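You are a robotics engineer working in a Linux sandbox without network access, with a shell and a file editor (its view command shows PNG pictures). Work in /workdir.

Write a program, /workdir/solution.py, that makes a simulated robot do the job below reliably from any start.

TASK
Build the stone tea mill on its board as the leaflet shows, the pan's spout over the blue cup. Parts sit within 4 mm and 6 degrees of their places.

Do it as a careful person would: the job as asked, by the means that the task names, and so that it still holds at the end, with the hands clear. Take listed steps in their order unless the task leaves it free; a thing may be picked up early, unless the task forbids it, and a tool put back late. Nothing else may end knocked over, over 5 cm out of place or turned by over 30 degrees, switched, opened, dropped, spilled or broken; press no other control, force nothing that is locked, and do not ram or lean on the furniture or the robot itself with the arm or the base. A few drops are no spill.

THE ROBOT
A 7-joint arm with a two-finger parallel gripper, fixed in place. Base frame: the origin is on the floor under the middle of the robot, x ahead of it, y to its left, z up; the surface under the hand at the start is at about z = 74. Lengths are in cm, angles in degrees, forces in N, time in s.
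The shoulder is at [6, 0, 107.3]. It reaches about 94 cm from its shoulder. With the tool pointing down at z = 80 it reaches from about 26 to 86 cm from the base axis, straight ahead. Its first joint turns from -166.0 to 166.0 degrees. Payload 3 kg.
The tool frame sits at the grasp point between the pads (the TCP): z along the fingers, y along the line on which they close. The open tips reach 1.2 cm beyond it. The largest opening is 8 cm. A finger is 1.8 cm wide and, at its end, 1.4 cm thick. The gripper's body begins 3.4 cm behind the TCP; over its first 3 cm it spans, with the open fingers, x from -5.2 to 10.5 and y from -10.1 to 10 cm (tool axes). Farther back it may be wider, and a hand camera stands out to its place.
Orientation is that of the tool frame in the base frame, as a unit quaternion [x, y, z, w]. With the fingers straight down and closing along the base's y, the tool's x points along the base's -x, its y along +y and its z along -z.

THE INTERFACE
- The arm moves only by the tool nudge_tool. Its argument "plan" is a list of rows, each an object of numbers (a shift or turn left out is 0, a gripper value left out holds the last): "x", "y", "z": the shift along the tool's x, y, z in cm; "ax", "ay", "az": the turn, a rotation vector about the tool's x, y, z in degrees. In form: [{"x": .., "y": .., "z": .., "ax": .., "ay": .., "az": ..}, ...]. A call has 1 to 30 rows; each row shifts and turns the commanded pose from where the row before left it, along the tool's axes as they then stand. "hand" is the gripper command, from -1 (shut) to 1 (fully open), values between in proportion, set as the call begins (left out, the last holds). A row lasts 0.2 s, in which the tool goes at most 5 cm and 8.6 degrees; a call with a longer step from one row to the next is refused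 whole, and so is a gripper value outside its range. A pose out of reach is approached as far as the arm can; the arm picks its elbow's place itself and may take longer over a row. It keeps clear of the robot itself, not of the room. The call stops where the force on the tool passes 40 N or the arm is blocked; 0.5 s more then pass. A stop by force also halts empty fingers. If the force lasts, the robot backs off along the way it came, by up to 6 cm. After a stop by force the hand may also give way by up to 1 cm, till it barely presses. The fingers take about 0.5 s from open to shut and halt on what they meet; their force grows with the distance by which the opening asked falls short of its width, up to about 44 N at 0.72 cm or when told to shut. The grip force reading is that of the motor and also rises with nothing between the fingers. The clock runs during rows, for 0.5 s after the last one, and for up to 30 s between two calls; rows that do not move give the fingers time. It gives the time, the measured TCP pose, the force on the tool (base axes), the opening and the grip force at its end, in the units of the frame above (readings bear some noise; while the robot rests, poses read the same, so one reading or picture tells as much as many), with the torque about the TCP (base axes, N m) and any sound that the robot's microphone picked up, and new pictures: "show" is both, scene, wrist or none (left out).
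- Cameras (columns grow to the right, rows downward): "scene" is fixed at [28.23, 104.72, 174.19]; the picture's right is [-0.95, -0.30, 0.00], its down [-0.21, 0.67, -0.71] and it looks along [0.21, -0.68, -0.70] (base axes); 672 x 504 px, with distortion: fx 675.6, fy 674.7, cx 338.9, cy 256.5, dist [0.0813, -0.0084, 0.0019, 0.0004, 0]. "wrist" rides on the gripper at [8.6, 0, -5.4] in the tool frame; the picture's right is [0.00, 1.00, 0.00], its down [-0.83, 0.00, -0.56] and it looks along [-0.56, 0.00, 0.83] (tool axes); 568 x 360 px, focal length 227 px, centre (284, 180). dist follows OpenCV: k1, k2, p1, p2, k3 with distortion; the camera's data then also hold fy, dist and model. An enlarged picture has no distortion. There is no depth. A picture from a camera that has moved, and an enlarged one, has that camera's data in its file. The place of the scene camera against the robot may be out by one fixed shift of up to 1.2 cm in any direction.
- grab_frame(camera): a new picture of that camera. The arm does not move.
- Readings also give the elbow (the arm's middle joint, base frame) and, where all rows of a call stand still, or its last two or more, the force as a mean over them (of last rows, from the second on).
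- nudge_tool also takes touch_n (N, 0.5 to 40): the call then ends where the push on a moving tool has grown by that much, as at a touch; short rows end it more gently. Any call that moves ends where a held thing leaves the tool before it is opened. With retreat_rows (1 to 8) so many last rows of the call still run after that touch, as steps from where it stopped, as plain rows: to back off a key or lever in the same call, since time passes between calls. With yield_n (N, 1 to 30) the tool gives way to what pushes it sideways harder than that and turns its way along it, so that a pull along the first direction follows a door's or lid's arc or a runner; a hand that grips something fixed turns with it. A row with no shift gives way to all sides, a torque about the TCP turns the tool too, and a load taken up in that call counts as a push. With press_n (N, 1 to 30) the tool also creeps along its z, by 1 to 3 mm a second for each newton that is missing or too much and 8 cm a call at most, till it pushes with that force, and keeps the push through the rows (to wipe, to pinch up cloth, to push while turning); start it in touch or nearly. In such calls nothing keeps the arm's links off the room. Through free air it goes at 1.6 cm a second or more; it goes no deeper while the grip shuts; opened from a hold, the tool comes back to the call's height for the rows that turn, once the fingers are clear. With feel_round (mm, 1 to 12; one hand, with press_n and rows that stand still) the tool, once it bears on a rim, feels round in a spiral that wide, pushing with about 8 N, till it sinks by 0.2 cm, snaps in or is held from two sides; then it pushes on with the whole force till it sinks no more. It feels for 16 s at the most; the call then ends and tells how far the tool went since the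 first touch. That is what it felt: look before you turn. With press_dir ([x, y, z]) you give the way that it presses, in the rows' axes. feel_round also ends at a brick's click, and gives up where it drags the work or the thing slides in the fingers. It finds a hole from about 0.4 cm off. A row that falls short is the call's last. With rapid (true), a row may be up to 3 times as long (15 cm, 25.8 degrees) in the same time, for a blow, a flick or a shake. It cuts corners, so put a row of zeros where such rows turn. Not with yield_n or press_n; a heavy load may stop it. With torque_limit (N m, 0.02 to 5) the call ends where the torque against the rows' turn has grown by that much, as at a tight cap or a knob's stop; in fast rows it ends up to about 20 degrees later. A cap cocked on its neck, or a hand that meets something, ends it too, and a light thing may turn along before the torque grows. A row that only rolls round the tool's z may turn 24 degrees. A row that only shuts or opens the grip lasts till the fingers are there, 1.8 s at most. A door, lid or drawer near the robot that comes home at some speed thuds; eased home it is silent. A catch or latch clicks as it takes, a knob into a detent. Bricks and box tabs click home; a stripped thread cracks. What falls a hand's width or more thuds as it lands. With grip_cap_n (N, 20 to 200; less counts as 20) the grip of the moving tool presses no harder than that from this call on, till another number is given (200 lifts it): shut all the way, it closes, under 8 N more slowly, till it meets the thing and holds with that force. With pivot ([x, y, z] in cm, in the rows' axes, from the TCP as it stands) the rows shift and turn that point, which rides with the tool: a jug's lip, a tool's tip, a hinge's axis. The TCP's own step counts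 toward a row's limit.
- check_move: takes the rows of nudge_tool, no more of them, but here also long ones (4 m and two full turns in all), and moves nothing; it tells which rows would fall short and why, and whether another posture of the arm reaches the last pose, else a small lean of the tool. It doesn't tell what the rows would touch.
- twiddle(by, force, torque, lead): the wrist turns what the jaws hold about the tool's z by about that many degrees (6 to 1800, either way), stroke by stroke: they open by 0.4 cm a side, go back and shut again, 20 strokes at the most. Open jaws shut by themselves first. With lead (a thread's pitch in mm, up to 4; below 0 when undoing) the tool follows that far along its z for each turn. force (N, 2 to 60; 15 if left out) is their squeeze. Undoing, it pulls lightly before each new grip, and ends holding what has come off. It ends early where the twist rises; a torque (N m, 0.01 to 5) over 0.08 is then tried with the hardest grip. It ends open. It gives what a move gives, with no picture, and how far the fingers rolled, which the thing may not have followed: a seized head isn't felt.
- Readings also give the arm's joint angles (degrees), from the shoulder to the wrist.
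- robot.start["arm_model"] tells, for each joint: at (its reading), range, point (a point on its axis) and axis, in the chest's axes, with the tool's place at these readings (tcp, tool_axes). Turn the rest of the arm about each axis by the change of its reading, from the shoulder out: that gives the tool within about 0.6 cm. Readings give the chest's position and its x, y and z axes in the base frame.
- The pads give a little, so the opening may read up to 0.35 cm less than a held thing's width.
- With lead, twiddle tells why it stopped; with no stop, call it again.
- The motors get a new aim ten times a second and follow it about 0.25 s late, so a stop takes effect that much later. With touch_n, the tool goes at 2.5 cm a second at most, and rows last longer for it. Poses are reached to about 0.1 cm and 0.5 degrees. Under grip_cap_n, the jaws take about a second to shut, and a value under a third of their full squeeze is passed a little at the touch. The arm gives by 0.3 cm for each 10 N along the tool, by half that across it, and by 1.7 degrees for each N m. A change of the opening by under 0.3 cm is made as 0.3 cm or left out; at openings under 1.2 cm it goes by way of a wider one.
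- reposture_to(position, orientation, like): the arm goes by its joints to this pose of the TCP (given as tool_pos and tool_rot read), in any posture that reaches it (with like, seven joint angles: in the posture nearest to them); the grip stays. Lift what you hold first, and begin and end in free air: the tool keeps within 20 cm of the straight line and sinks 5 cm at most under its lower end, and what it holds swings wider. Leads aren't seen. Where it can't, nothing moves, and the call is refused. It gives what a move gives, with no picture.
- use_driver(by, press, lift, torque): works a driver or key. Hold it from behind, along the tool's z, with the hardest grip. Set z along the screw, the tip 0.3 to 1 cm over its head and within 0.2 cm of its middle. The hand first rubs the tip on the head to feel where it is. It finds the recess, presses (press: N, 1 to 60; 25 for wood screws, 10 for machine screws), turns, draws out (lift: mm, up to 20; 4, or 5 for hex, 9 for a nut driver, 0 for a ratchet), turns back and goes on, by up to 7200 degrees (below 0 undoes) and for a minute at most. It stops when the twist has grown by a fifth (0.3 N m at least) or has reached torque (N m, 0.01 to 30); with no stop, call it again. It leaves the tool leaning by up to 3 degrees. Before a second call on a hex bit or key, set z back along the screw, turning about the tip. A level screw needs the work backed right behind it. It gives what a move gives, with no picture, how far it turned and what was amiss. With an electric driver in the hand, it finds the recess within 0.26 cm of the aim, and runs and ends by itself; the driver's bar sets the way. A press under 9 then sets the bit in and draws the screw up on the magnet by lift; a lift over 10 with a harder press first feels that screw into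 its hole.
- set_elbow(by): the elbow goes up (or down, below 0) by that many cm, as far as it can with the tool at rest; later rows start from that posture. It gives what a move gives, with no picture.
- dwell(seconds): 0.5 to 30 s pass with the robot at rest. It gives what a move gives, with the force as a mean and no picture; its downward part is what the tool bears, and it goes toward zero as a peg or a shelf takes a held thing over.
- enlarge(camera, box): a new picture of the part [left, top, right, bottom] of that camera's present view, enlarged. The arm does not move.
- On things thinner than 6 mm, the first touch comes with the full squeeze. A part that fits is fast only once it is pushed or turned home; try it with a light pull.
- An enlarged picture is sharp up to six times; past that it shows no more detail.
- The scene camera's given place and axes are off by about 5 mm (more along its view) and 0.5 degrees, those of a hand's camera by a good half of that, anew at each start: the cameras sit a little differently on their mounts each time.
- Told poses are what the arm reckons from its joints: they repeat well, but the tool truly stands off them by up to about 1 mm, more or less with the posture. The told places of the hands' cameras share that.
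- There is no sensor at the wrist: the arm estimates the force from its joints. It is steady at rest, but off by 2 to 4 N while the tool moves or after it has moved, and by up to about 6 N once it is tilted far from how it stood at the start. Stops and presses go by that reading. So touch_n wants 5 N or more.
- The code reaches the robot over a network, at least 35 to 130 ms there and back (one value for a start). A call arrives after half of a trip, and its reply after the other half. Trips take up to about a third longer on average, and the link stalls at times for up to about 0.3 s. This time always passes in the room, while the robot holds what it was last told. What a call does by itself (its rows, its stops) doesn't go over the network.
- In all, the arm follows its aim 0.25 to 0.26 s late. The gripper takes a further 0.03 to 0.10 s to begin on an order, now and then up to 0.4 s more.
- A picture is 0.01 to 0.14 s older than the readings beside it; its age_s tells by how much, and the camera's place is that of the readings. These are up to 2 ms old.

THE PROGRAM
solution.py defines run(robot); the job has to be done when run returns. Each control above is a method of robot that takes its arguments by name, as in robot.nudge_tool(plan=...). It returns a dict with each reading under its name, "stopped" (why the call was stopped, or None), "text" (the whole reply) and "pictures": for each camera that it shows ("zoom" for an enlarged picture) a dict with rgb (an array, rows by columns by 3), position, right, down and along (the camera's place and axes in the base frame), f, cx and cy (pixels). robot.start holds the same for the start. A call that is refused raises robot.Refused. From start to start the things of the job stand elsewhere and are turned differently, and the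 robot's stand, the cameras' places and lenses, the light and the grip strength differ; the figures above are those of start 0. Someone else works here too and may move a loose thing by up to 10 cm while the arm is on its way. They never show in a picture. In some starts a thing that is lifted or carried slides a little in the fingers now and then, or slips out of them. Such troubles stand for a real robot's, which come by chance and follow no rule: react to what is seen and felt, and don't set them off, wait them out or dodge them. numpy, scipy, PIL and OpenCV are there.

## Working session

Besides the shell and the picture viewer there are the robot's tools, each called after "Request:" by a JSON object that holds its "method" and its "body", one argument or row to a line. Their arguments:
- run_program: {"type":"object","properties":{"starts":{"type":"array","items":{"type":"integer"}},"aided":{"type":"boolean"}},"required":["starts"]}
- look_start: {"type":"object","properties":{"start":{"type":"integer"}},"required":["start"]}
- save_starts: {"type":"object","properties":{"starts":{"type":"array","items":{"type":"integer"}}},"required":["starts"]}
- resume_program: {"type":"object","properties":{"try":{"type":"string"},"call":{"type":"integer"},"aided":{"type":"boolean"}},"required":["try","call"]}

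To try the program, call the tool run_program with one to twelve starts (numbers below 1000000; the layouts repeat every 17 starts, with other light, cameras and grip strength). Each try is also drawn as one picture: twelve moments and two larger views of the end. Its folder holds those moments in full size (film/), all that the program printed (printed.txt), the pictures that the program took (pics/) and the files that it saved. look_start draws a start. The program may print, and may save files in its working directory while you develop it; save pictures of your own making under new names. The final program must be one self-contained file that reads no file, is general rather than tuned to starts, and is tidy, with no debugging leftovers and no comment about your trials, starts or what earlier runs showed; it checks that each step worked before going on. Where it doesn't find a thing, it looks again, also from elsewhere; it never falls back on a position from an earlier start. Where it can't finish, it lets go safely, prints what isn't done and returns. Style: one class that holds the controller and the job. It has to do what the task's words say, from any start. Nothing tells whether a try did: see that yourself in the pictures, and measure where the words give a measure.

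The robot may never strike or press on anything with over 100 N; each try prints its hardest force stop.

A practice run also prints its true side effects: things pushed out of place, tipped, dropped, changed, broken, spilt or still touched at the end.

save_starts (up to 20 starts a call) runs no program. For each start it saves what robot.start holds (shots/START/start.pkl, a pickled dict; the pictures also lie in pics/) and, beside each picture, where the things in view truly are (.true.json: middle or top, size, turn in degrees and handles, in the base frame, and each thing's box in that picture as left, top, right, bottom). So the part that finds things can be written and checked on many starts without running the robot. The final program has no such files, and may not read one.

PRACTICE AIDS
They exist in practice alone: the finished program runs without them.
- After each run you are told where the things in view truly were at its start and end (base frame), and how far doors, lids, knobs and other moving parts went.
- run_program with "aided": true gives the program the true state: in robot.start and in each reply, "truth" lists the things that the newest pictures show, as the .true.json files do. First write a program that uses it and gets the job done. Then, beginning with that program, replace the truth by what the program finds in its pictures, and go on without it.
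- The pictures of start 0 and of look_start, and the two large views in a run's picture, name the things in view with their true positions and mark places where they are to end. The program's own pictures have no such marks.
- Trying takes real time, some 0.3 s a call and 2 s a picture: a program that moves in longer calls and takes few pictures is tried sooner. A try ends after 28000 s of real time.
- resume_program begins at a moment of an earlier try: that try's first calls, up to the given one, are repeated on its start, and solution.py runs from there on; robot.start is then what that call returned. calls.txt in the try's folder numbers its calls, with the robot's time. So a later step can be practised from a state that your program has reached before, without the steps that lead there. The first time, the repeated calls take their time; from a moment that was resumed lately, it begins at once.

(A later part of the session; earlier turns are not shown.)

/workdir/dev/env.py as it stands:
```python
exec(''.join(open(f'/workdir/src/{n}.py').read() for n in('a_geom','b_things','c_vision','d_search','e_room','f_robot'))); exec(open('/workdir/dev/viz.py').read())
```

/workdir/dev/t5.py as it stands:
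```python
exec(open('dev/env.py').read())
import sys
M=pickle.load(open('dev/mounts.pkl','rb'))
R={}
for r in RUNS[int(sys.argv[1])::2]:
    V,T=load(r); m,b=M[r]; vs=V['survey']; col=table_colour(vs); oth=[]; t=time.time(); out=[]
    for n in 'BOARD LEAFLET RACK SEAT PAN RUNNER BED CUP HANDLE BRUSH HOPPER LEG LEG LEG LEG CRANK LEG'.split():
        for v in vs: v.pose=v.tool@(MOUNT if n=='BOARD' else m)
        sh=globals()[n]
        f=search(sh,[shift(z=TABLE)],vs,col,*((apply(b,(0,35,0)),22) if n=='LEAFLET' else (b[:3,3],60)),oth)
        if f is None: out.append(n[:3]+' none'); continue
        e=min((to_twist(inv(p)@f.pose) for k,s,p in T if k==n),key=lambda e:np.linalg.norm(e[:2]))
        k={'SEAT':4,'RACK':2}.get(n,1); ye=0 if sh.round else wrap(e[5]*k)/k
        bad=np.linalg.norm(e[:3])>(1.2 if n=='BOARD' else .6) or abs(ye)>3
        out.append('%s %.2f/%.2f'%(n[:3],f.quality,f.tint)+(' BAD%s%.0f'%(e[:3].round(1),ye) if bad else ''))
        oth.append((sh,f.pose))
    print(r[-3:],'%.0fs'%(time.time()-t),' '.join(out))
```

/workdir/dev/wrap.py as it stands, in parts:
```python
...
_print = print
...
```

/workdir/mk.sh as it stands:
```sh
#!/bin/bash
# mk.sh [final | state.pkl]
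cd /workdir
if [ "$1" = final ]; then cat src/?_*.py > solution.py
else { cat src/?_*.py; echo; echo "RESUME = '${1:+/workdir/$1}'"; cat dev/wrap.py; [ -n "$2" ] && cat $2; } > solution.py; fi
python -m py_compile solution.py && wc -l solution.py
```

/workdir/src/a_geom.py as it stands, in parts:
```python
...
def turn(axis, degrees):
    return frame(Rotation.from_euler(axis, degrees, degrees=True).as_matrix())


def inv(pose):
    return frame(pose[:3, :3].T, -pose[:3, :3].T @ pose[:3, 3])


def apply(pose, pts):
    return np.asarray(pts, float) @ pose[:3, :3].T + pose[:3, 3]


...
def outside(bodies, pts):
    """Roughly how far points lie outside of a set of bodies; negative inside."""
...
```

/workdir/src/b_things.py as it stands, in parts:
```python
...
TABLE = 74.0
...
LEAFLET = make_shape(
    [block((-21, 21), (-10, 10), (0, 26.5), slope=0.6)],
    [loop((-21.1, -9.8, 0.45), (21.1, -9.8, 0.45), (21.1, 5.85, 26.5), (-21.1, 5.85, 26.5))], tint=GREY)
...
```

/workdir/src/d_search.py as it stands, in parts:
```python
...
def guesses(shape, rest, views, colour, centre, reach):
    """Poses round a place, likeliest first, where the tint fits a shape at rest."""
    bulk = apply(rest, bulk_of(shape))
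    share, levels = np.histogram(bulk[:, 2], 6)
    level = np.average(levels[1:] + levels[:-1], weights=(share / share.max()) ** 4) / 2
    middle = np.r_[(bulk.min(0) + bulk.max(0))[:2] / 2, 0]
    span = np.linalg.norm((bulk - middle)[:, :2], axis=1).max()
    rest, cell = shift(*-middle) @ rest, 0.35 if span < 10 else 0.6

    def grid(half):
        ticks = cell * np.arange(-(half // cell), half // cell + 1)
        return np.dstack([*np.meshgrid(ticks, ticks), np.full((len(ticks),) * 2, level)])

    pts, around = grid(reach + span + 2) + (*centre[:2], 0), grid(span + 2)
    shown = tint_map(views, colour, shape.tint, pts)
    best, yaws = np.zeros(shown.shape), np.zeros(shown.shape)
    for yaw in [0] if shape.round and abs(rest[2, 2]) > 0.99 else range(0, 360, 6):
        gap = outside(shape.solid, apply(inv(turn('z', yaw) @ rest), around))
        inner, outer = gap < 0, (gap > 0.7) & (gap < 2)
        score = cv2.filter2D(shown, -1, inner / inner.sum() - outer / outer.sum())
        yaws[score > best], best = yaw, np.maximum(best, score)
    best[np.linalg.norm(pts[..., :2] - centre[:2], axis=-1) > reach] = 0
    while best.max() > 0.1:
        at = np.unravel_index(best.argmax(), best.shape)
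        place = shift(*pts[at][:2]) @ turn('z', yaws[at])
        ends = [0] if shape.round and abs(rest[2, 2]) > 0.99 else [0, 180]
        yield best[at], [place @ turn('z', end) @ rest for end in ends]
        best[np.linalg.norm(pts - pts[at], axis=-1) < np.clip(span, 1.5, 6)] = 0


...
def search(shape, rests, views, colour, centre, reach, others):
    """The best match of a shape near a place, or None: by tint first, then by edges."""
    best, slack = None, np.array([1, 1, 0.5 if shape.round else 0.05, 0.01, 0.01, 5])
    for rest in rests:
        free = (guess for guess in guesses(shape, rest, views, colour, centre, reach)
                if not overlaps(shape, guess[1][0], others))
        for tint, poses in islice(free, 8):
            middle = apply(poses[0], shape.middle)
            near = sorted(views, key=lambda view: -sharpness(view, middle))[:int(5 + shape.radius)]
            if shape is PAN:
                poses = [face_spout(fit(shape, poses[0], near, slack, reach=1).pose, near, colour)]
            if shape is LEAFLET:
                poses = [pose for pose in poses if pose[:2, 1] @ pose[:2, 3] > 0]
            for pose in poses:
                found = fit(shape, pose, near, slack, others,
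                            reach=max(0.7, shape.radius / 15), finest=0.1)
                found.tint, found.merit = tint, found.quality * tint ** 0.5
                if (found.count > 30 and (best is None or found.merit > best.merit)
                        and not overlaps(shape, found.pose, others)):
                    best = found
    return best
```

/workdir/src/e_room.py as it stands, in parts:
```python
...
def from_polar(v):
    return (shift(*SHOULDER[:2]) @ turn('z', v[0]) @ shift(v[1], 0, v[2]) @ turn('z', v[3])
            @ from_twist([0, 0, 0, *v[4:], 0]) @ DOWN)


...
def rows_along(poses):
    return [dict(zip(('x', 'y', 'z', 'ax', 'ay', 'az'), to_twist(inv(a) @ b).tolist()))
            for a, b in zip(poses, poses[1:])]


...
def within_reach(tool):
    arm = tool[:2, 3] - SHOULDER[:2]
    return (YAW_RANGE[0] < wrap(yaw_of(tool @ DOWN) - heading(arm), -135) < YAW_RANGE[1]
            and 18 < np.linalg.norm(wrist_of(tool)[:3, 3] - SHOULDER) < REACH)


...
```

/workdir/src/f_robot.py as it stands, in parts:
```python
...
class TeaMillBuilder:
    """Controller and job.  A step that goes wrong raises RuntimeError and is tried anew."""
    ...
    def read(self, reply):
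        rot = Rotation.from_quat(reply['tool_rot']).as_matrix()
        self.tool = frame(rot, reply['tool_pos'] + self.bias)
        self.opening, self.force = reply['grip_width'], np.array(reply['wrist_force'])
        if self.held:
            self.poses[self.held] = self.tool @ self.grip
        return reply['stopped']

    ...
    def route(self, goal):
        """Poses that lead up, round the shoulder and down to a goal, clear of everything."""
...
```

```bash
cd /workdir; python - <<'E'
s=open('/workdir/src/d_search.py').read()
s=s.replace('''        gap = outside(shape.solid, apply(inv(turn('z', yaw) @ rest), around))
''','''        local = apply(inv(turn('z', yaw) @ rest), around)
        gap = outside(shape.solid, local)
        if shape is LEAFLET:
            gap[local[..., 1] > -2] = np.inf            # only its front shows
''')
s=s.replace("        ends = [0] if shape.round and abs(rest[2, 2]) > 0.99 else [0, 180]\n","        ends = [0] if all_round or shape is LEAFLET else [0, 180]\n")
s=s.replace("    for yaw in [0] if shape.round and abs(rest[2, 2]) > 0.99 else range(0, 360, 6):","    all_round = shape.round and abs(rest[2, 2]) > 0.99\n    for yaw in [0] if all_round else range(0, 360, 6):")
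s=s.replace('''            if shape is LEAFLET:
                poses = [pose for pose in poses if pose[:2, 1] @ pose[:2, 3] > 0]
''','')
open('/workdir/src/d_search.py','w').write(s)
E
./mk.sh; (python dev/t5.py 0 & python dev/t5.py 1; wait) | grep -o '^[a-z0-9]* \|[A-Z]* [0-9./]* BAD[^]]*][-0-9]*\|[A-Z]* none\|LEA [0-9./]*' | tr '\n' ' '
```

```text
1112 solution.py
rt0  LEA 0.13/0.44 BAD[ 2.1 -7.6 -0. ]-3 LEG 0.07/0.37 BAD[-0.6  1.9 -0.4]0 rt2  LEA 0.13/0.47 BAD[-0.9 -7.8 -0. ]-5 HOP 0.09/0.42 BAD[-5.2  9.   0.3]0 CRA 0.15/0.44 BAD[-13.2   4.3   0.1]-155 LEG 0.20/0.32 BAD[ 2.7 -2.1 -0.4]0 rt4  LEA 0.10/0.42 BAD[ 1.9 -8.6 -0. ]-1 LEG 0.13/0.45 BAD[-18.2  28.7  -0.2]0 LEG 0.08/0.34 BAD[-5.8 -2.6 -0.1]0 rt7  LEA 0.11/0.51 BAD[ 1.2 -9.2  0. ]-1 SEA 0.14/0.18 BAD[-25.1  -1.4   0.1]-29 PAN none LEG 0.13/0.30 BAD[3.  1.2 0.6]0 t11  LEA 0.24/0.28 BAD[-0.5  1.5 -0.1]4 LEG 0.16/0.42 BAD[9.2 7.3 0.1]0 t14  LEA 0.11/0.27 BAD[-17.2   7.7   0. ]-70 LEG 0.21/0.42 BAD[-24.2  11.4  -0.1]0 rt1  LEA 0.12/0.37 BAD[-6.1 -7.1  0. ]-3 LEG 0.07/0.35 BAD[-1.9  7.2  0.4]0 rt3  LEA 0.11/0.31 BAD[ 1.1 -6.7 -0. ]-9 LEG 0.08/0.26 BAD[-1.2 -1.4 -0.4]0 rt6  LEA 0.11/0.41 BAD[-1.1 -8.4 -0. ]2 CUP 0.08/0.30 BAD[32.2 66.9  0.6]0 HOP 0.29/0.59 BAD[ 0.6 -0.2 -0.5]0 LEG 0.09/0.34 BAD[3.5 4.  0.5]0 rt9  LEA 0.16/0.46 BAD[ 1.2 -4.7 -0. ]0 LEG 0.23/0.53 BAD[10.2 13.7 -0.3]0 t12  LEA 0.11/0.28 BAD[-17.7   7.2   0. ]-67 LEG 0.27/0.40 BAD[ -8.1 -19.9   0. ]0 t16  LEA 0.07/0.40 BAD[ 6.5 -7.6  0. ]2 HOP 0.09/0.22 BAD[3.9 0.9 1.7]0 LEG 0.14/0.55 BAD[12.4 12.5  1.8]0 
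```

Request:
{"method": "run_program", "body": {
  "starts": [0],
  "aided": true
}}

```text
start 0: the program crashed; ended at 0 s after 0 calls; force stops 0; side effects: none; picture: runs/011_start0/film.png
truly, at the start (base frame, cm): mill leg middle [74.0, -3.8, 78.3], turned -165.0 degrees; mill leg middle [59.1, -2.2, 78.3], turned 147.0 degrees; mill leg middle [45.2, 5.1, 78.3], turned -104.0 degrees; mill leg middle [49.3, -1.2, 78.3], turned -112.0 degrees; powder cup middle [70.8, 28.2, 76.5], turned -42.0 degrees; mill seat middle [51.3, 37.9, 75.8], turned -20.0 degrees; copper pan middle [70.0, 42.1, 75.1], turned -9.0 degrees; bed stone middle [52.4, 53.1, 76.9], turned -114.0 degrees; runner stone middle [73.9, 5.9, 76.1], turned -18.0 degrees; crank arm middle [76.2, -13.1, 74.6], turned -57.0 degrees; crank handle middle [46.8, -9.8, 76.8], turned 1.0 degrees; hopper middle [63.9, -9.4, 75.8], turned 20.0 degrees; mill brush middle [53.6, -29.3, 79.7], turned -90.0 degrees; peg rack middle [53.6, -19.3, 75.0], turned -90.0 degrees
truly, at the end (base frame, cm): mill leg middle [74.0, -3.8, 78.3], turned -165.0 degrees; mill leg middle [59.1, -2.2, 78.3], turned 147.0 degrees; mill leg middle [45.2, 5.1, 78.3], turned -104.0 degrees; mill leg middle [49.3, -1.2, 78.3], turned -112.0 degrees; powder cup middle [70.8, 28.2, 76.5], turned -42.0 degrees; mill seat middle [51.3, 37.9, 75.8], turned -20.0 degrees; copper pan middle [70.0, 42.1, 75.1], turned -9.0 degrees; bed stone middle [52.4, 53.1, 76.9], turned -114.0 degrees; runner stone middle [73.9, 5.9, 76.1], turned -18.0 degrees; crank arm middle [76.2, -13.1, 74.6], turned -57.0 degrees; crank handle middle [46.8, -9.8, 76.8], turned 1.0 degrees; hopper middle [63.9, -9.4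, 75.8], turned 20.0 degrees; mill brush middle [53.6, -29.3, 79.7], turned -90.0 degrees; peg rack middle [53.6, -19.3, 75.0], turned -90.0 degrees
Traceback (most recent call last):
  File "solution.py", line 1108, in run
    b.build()
    ~~~~~~~^^
  File "solution.py", line 1023, in build
    self.survey()
    ~~~~~~~~~~~^^
  File "solution.py", line 1096, in g
    try: return f(s, *a, **k)
                ~^^^^^^^^^^^^
  File "solution.py", line 877, in survey
    views = self.sweep(bearing, SWEEP)
  File "solution.py", line 867, in sweep
    self.travel([from_polar([bearing + swing, radius, TABLE + 32, 0, 0, 0])])
    ~~~~~~~~~~~^^^^^^^^^^^^^^^^^^^^^^^^^^^^^^^^^^^^^^^^^^^^^^^^^^^^^^^^^^^^^^
  File "solution.py", line 773, in travel
    poses = self.route(goal)
  File "solution.py", line 764, in route
    for pose in eased(a, b, 3.5 if self.held else 4.8)]
                ~~~~~^^^^^^^^^^^^^^^^^^^^^^^^^^^^^^^^^
  File "solution.py", line 629, in eased
    return [from_polar(start + share * (end - start)) for share in shares[1:]] * (length > 0.005)
           ~~~~~~~~~~~~~~~~~~~~~~~~~~~~~~~~~~~~~~~~~~~~~~~~~~~~~~~~~~~~~~~~~~~~^~~~~~~~~~~~~~~~~~
TypeError: can't multiply sequence by non-int of type 'numpy.bool'
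```

```bash
cd /workdir; python - <<'E'
s=open('/workdir/src/d_search.py').read()
s=s.replace('''        local = apply(inv(turn('z', yaw) @ rest), around)
        gap = outside(shape.solid, local)
        if shape is LEAFLET:
            gap[local[..., 1] > -2] = np.inf            # only its front shows
''','''        gap = outside(shape.solid, apply(inv(turn('z', yaw) @ rest), around))
''')
s=s.replace("    middle = np.r_[(bulk","    if shape is LEAFLET:\n        level = TABLE + 0.5         # only its foot stands out against the table\n    middle = np.r_[(bulk")
s=s.replace("ends = [0] if all_round or shape is LEAFLET else [0, 180]","ends = [0] if all_round else [0, 180]")
s=s.replace("            for pose in poses:\n                found","            if shape is LEAFLET:\n                poses = [pose for pose in poses if pose[:2, 1] @ pose[:2, 3] > 0]\n            for pose in poses:\n                found")
open('/workdir/src/d_search.py','w').write(s)
s=open('/workdir/src/e_room.py').read()
s=s.replace("    return [from_polar(start + share * (end - start)) for share in shares[1:]] * (length > 0.005)","    return [from_polar(start + share * (end - start)) for share in shares[1:] if length > 0.005]")
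open('/workdir/src/e_room.py','w').write(s)
E
./mk.sh; (python dev/t5.py 0 & python dev/t5.py 1; wait) | grep -o '^[a-z0-9]* \|[A-Z]* [0-9./]* BAD[^]]*][-0-9]*\|[A-Z]* none\|LEA [0-9./]*' | tr '\n' ' '
```

```text
1113 solution.py
rt1  LEA 0.86/0.30 LEG 0.07/0.35 BAD[-1.9  7.2  0.4]0 rt3  LEA 0.77/0.21 LEG 0.10/0.17 BAD[ 2.  -0.1 -0.7]0 rt6  LEA 0.76/0.21 HOP 0.29/0.59 BAD[ 0.6 -0.2 -0.5]0 LEG 0.09/0.34 BAD[3.5 4.  0.5]0 rt9  LEA 0.77/0.29 LEG 0.23/0.53 BAD[10.2 13.7 -0.3]0 t12  LEA 0.72/0.27 LEG 0.27/0.40 BAD[ -8.1 -19.9   0. ]0 t16  LEA 0.82/0.32 LEG 0.14/0.55 BAD[12.4 12.5  1.8]0 rt0  LEA 0.83/0.26 LEG 0.07/0.37 BAD[-0.6  1.9 -0.4]0 rt2  LEA 0.87/0.27 LEG 0.19/0.32 BAD[ 2.7 -2.  -0.4]0 rt4  LEA 0.72/0.31 LEG 0.13/0.45 BAD[-18.2  28.7  -0.2]0 rt7  LEA 0.79/0.28 LEG 0.09/0.34 BAD[ -9.3 -19.4   0.6]0 t11  LEA 0.78/0.26 LEG 0.16/0.42 BAD[9.2 7.3 0.1]0 t14  LEA 0.72/0.28 LEG 0.21/0.42 BAD[-24.2  11.4  -0.1]0 
```

Request:
{"method": "run_program", "body": {
  "starts": [0],
  "aided": true
}}

```text
start 0: the program crashed; ended at 0 s after 1 calls; force stops 0; side effects: none; picture: runs/012_start0/film.png
truly, at the start (base frame, cm): mill leg middle [74.0, -3.8, 78.3], turned -165.0 degrees; mill leg middle [59.1, -2.2, 78.3], turned 147.0 degrees; mill leg middle [45.2, 5.1, 78.3], turned -104.0 degrees; mill leg middle [49.3, -1.2, 78.3], turned -112.0 degrees; powder cup middle [70.8, 28.2, 76.5], turned -42.0 degrees; mill seat middle [51.3, 37.9, 75.8], turned -20.0 degrees; copper pan middle [70.0, 42.1, 75.1], turned -9.0 degrees; bed stone middle [52.4, 53.1, 76.9], turned -114.0 degrees; runner stone middle [73.9, 5.9, 76.1], turned -18.0 degrees; crank arm middle [76.2, -13.1, 74.6], turned -57.0 degrees; crank handle middle [46.8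, -9.8, 76.8], turned 1.0 degrees; hopper middle [63.9, -9.4, 75.8], turned 20.0 degrees; mill brush middle [53.6, -29.3, 79.7], turned -90.0 degrees; peg rack middle [53.6, -19.3, 75.0], turned -90.0 degrees
truly, at the end (base frame, cm): mill leg middle [74.0, -3.8, 78.3], turned -165.0 degrees; mill leg middle [59.1, -2.2, 78.3], turned 147.0 degrees; mill leg middle [45.2, 5.1, 78.3], turned -104.0 degrees; mill leg middle [49.3, -1.2, 78.3], turned -112.0 degrees; powder cup middle [70.8, 28.2, 76.5], turned -42.0 degrees; mill seat middle [51.3, 37.9, 75.8], turned -20.0 degrees; copper pan middle [70.0, 42.1, 75.1], turned -9.0 degrees; bed stone middle [52.4, 53.1, 76.9], turned -114.0 degrees; runner stone middle [73.9, 5.9, 76.1], turned -18.0 degrees; crank arm middle [76.2, -13.1, 74.6], turned -57.0 degrees; crank handle middle [46.8, -9.8, 76.8], turned 1.0 degrees; hopper middle [63.9, -9.4, 75.8], turned 20.0 degrees; mill brush middle [53.6, -29.3, 79.7], turned -90.0 degrees; peg rack middle [53.6, -19.3, 75.0], turned -90.0 degrees
Traceback (most recent call last):
  File "solution.py", line 1109, in run
    b.build()
    ~~~~~~~^^
  File "solution.py", line 1024, in build
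    self.survey()
    ~~~~~~~~~~~^^
  File "solution.py", line 1097, in g
    try: return f(s, *a, **k)
                ~^^^^^^^^^^^^
  File "solution.py", line 878, in survey
    views = self.sweep(bearing, SWEEP)
  File "solution.py", line 868, in sweep
    self.travel([from_polar([bearing + swing, radius, TABLE + 32, 0, 0, 0])])
    ~~~~~~~~~~~^^^^^^^^^^^^^^^^^^^^^^^^^^^^^^^^^^^^^^^^^^^^^^^^^^^^^^^^^^^^^^
  File "solution.py", line 775, in travel
    if self.can_follow(poses):
       ~~~~~~~~~~~~~~~^^^^^^^
  File "solution.py", line 769, in can_follow
    return not poses or not self.robot.check_move(plan=rows_along(some))['would fall short']
                            ~~~~~~~~~~~~~~~~~~~~~^^^^^^^^^^^^^^^^^^^^^^^
  File "solution.py", line 1063, in g
    if name == 'check_move' and r['would fall short']: _log('check_move', r['text'][:300])
                                ~^^^^^^^^^^^^^^^^^^^^
KeyError: 'would fall short'
```

```bash
cd /workdir; cut -c1-230 runs/012_start0/log.txt | head -120
```

```text
  0  survey t=0 polar [-26.  43. 108.  26.   0.  -0.]
  1  Traceback (most recent call last):
  File "solution.py", line 1109, in run
    b.build()
    ~~~~~~~^^
  File "solution.py", line 1024, in build
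    self.survey()
    ~~~~~~~~~~~^^
  File "solution.py", line 1097, in g
    try: return f(s, *a, **k)
                ~^^^^^^^^^^^^
  File "solution.py", line 878, in survey
    views = self.sweep(bearing, SWEEP)
  File "solution.py", line 868, in sweep
    self.travel([from_polar([bearing + swing, radius, TABLE + 32, 0, 0, 0])])
    ~~~~~~~~~~~^^^^^^^^^^^^^^^^^^^^^^^^^^^^^^^^^^^^^^^^^^^^^^^^^^^^^^^^^^^^^^
  File "solution.py", line 775, in travel
    if self.can_follow(poses):
       ~~~~~~~~~~~~~~~^^^^^^^
  File "solution.py", line 769, in can_follow
    return not poses or not self.robot.check_move(plan=rows_along(some))['would fall short']
                            ~~~~~~~~~~~~~~~~~~~~~^^^^^^^^^^^^^^^^^^^^^^^
  File "solution.py", line 1063, in g
    if name == 'check_move' and r['would fall short']: _log('check_move', r['text'][:300])
                                ~^^^^^^^^^^^^^^^^^^^^
KeyError: 'would fall short'

  1  real 0 s mount [0. 0. 0. 0. 0. 0.]
```

```bash
cd /workdir; cat > dev/x1.py <<'E'
def run(robot):
    b = TeaMillBuilder(robot); out=open('probe.txt','w')
    def chk(v):
        poses=b.route(from_polar(v)); some=[b.tool]+poses[::-1][::len(poses)//25+1][::-1]
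        t=_time.time(); r=robot.check_move(plan=rows_along(some))
        _print(v,within_reach(from_polar(v)),'%.1fs'%(_time.time()-t),{k:str(x)[:260] for k,x in r.items() if k not in('pictures',)},file=out,flush=True)
    for v in ([60,50,90,0,0,0],[60,86,80,0,0,0],[125,36,106,0,0,0],[116,54,78.6,0,0,0],[111,72,78.3,0,0,0],[60,50,90,215,0,0],[60,24,76,0,0,0],[60,50,76,0,0,45],[60,50,76,0,0,-45],[60,50,76,90,0,-45],[60,35,76,180,0,-45],[60,35,76,0,0,-45],[60,75,76,0,0,45]): chk(v)
E
./mk.sh "" dev/x1.py
```

```text
1120 solution.py
```

Request:
{"method": "run_program", "body": {
  "starts": [2],
  "aided": true
}}

```text
start 2: the program ran to its end; ended at 2 s after 13 calls; force stops 0; side effects: none; picture: runs/013_start2/film.png
truly, at the start (base frame, cm): mill leg middle [44.8, 38.9, 78.3], turned -95.0 degrees; mill leg middle [54.3, 42.4, 78.3], turned 67.0 degrees; mill leg middle [48.8, 68.0, 78.3], turned 108.0 degrees; mill leg middle [57.5, 56.2, 78.3], turned 75.0 degrees; powder cup middle [-19.8, 66.9, 76.5], turned 56.0 degrees; mill seat middle [2.3, 48.3, 75.8], turned -1.0 degrees; copper pan middle [-1.7, 65.3, 75.1], turned 92.0 degrees; bed stone middle [-17.7, 48.4, 76.9], turned -158.0 degrees; runner stone middle [47.0, 58.6, 76.1], turned -82.0 degrees; crank arm middle [34.0, 64.1, 74.6], turned 32.0 degrees; crank handle middle [49.0, 73.0, 76.8], turned 50.0 degrees; hopper middle [29.0, 72.1, 75.8], turned 173.0 degrees; mill brush middle [64.0, 46.0, 79.7], turned 0.0 degrees; mill board middle [25.7, 52.5, 75.2], turned 0.0 degrees; peg rack middle [54.0, 46.0, 75.0], turned 0.0 degrees
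truly, at the end (base frame, cm): mill leg middle [44.8, 38.9, 78.3], turned -95.0 degrees; mill leg middle [54.3, 42.4, 78.3], turned 67.0 degrees; mill leg middle [48.8, 68.0, 78.3], turned 108.0 degrees; mill leg middle [57.5, 56.2, 78.3], turned 75.0 degrees; powder cup middle [-19.8, 66.9, 76.5], turned 56.0 degrees; mill seat middle [2.3, 48.3, 75.8], turned -1.0 degrees; copper pan middle [-1.7, 65.3, 75.1], turned 92.0 degrees; bed stone middle [-17.7, 48.4, 76.9], turned -158.0 degrees; runner stone middle [47.0, 58.6, 76.1], turned -82.0 degrees; crank arm middle [34.0, 64.1, 74.6], turned 32.0 degrees; crank handle middle [49.0, 73.0, 76.8], turned 50.0 degrees; hopper middle [29.0, 72.1, 75.8], turned 173.0 degrees; mill brush middle [64.0, 46.0, 79.7], turned 0.0 degrees; mill board middle [25.7, 52.5, 75.2], turned 0.0 degrees; peg rack middle [54.0, 46.0, 75.0], turned 0.0 degrees
```

```bash
cd /workdir; cat runs/013_start2/probe.txt | cut -c1-600
```

```text
[60, 50, 90, 0, 0, 0] True 0.1s {'stopped': 'None', 'text': 'every row is in reach', 'every row is in reach': '', 'truth': "[{'name': 'mill leg', 'centre': [44.8, 38.9, 78.3], 'size': [2.3, 2.3, 8.6], 'yaw': -95.0, 'tilt': 0, 'foot_top_z': [74.0, 82.6]}, {'name': 'mill leg', 'centre': [54.3, 42.4, 78.3], 'size': [2.3, 2.3, 8.6], 'yaw': 67.0, 'tilt': 0, 'foot_top_z': [74.0, 82.6]}, "}
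[60, 86, 80, 0, 0, 0] False 0.3s {'stopped': 'None', 'text': 'would fall short: row 7, 8, 9, 10, 11, 12, 13, 14 (row 7: the arm is stretched; short by 5.8 cm and 7.0 degrees; no clear posture reaches the last pose from here)', 'would fall short': 'row 7, 8, 9, 10, 11, 12, 13, 14 (row 7: the arm is stretched; short by 5.8 cm and 7.0 degrees; no clear posture reaches the last pose from here)', 'truth': "[{'name': 'mill leg', 'centre': [44.8, 38.9, 78.3], 'size': [2.3, 2.3, 8.6], 'yaw': -95.0, 'tilt': 0, 'foot_top_z': [74.0, 82.6]}, {'name': 'mill leg', 'centre': [54.3, 42.4, 78.3], 'size': [2.3,
[125, 36, 106, 0, 0, 0] True 0.3s {'stopped': 'None', 'text': "would fall short: row 12, 13, 14, 15 (row 12: the arm would meet the robot's body; short by 1.9 cm and 5.0 degrees; another posture of the arm reaches the last pose)", 'would fall short': "row 12, 13, 14, 15 (row 12: the arm would meet the robot's body; short by 1.9 cm and 5.0 degrees; another posture of the arm reaches the last pose)", 'truth': "[{'name': 'mill leg', 'centre': [44.8, 38.9, 78.3], 'size': [2.3, 2.3, 8.6], 'yaw': -95.0, 'tilt': 0, 'foot_top_z': [74.0, 82.6]}, {'name': 'mill leg', 'centre': [54.3, 42.4, 78.3], 'size'
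[116, 54, 78.6, 0, 0, 0] True 0.1s {'stopped': 'None', 'text': 'every row is in reach', 'every row is in reach': '', 'truth': "[{'name': 'mill leg', 'centre': [44.8, 38.9, 78.3], 'size': [2.3, 2.3, 8.6], 'yaw': -95.0, 'tilt': 0, 'foot_top_z': [74.0, 82.6]}, {'name': 'mill leg', 'centre': [54.3, 42.4, 78.3], 'size': [2.3, 2.3, 8.6], 'yaw': 67.0, 'tilt': 0, 'foot_top_z': [74.0, 82.6]}, "}
[111, 72, 78.3, 0, 0, 0] True 0.1s {'stopped': 'None', 'text': 'every row is in reach', 'every row is in reach': '', 'truth': "[{'name': 'mill leg', 'centre': [44.8, 38.9, 78.3], 'size': [2.3, 2.3, 8.6], 'yaw': -95.0, 'tilt': 0, 'foot_top_z': [74.0, 82.6]}, {'name': 'mill leg', 'centre': [54.3, 42.4, 78.3], 'size': [2.3, 2.3, 8.6], 'yaw': 67.0, 'tilt': 0, 'foot_top_z': [74.0, 82.6]}, "}
[60, 50, 90, 215, 0, 0] False 0.1s {'stopped': 'None', 'text': 'every row is in reach', 'every row is in reach': '', 'truth': "[{'name': 'mill leg', 'centre': [44.8, 38.9, 78.3], 'size': [2.3, 2.3, 8.6], 'yaw': -95.0, 'tilt': 0, 'foot_top_z': [74.0, 82.6]}, {'name': 'mill leg', 'centre': [54.3, 42.4, 78.3], 'size': [2.3, 2.3, 8.6], 'yaw': 67.0, 'tilt': 0, 'foot_top_z': [74.0, 82.6]}, "}
[60, 24, 76, 0, 0, 0] True 0.3s {'stopped': 'None', 'text': "would fall short: row 10, 11, 12, 13 (row 10: the arm would meet the robot's body; short by 4.1 cm and 0.0 degrees; another posture of the arm reaches the last pose)", 'would fall short': "row 10, 11, 12, 13 (row 10: the arm would meet the robot's body; short by 4.1 cm and 0.0 degrees; another posture of the arm reaches the last pose)", 'truth': "[{'name': 'mill leg', 'centre': [44.8, 38.9, 78.3], 'size': [2.3, 2.3, 8.6], 'yaw': -95.0, 'tilt': 0, 'foot_top_z': [74.0, 82.6]}, {'name': 'mill leg', 'centre': [54.3, 42.4, 78.3], 'size': 
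[60, 50, 76, 0, 0, 45] True 0.1s {'stopped': 'None', 'text': 'every row is in reach', 'every row is in reach': '', 'truth': "[{'name': 'mill leg', 'centre': [44.8, 38.9, 78.3], 'size': [2.3, 2.3, 8.6], 'yaw': -95.0, 'tilt': 0, 'foot_top_z': [74.0, 82.6]}, {'name': 'mill leg', 'centre': [54.3, 42.4, 78.3], 'size': [2.3, 2.3, 8.6], 'yaw': 67.0, 'tilt': 0, 'foot_top_z': [74.0, 82.6]}, "}
[60, 50, 76, 0, 0, -45] True 0.3s {'stopped': 'None', 'text': 'every row is in reach', 'every row is in reach': '', 'truth': "[{'name': 'mill leg', 'centre': [44.8, 38.9, 78.3], 'size': [2.3, 2.3, 8.6], 'yaw': -95.0, 'tilt': 0, 'foot_top_z': [74.0, 82.6]}, {'name': 'mill leg', 'centre': [54.3, 42.4, 78.3], 'size': [2.3, 2.3, 8.6], 'yaw': 67.0, 'tilt': 0, 'foot_top_z': [74.0, 82.6]}, "}
[60, 50, 76, 90, 0, -45] True 0.1s {'stopped': 'None', 'text': 'every row is in reach', 'every row is in reach': '', 'truth': "[{'name': 'mill leg', 'centre': [44.8, 38.9, 78.3], 'size': [2.3, 2.3, 8.6], 'yaw': -95.0, 'tilt': 0, 'foot_top_z': [74.0, 82.6]}, {'name': 'mill leg', 'centre': [54.3, 42.4, 78.3], 'size': [2.3, 2.3, 8.6], 'yaw': 67.0, 'tilt': 0, 'foot_top_z': [74.0, 82.6]}, "}
[60, 35, 76, 180, 0, -45] True 0.1s {'stopped': 'None', 'text': 'every row is in reach', 'every row is in reach': '', 'truth': "[{'name': 'mill leg', 'centre': [44.8, 38.9, 78.3], 'size': [2.3, 2.3, 8.6], 'yaw': -95.0, 'tilt': 0, 'foot_top_z': [74.0, 82.6]}, {'name': 'mill leg', 'centre': [54.3, 42.4, 78.3], 'size': [2.3, 2.3, 8.6], 'yaw': 67.0, 'tilt': 0, 'foot_top_z': [74.0, 82.6]}, "}
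[60, 35, 76, 0, 0, -45] True 0.2s {'stopped': 'None', 'text': "would fall short: row 9, 10, 11, 12, 13, 14, 15 (row 9: the arm would meet the robot's body; short by 0.4 cm and 3.0 degrees; no clear posture reaches the last pose from here; it does with the tool turned by [-13.0, -1.0, -8.0] degrees about the base axes)", 'would fall short': "row 9, 10, 11, 12, 13, 14, 15 (row 9: the arm would meet the robot's body; short by 0.4 cm and 3.0 degrees; no clear posture reaches the last pose from here; it does with the tool turned by [-13.0, -1.0, -8.0] degrees about the base axes)", 'truth': "[{'nam
[60, 75, 76, 0, 0, 45] False 0.2s {'stopped': 'None', 'text': 'would fall short: row 6, 7, 8, 9, 10, 11, 12, 13, 14, 15 (row 6: the arm is stretched; short by 0.9 cm and 2.0 degrees; no clear posture reaches the last pose from here)', 'would fall short': 'row 6, 7, 8, 9, 10, 11, 12, 13, 14, 15 (row 6: the arm is stretched; short by 0.9 cm and 2.0 degrees; no clear posture reaches the last pose from here)', 'truth': "[{'name': 'mill leg', 'centre': [44.8, 38.9, 78.3], 'size': [2.3, 2.3, 8.6], 'yaw': -95.0, 'tilt': 0, 'foot_top_z': [74.0, 82.6]}, {'name': 'mill leg', 'centre': [54.3, 42.4, 78.3]
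```

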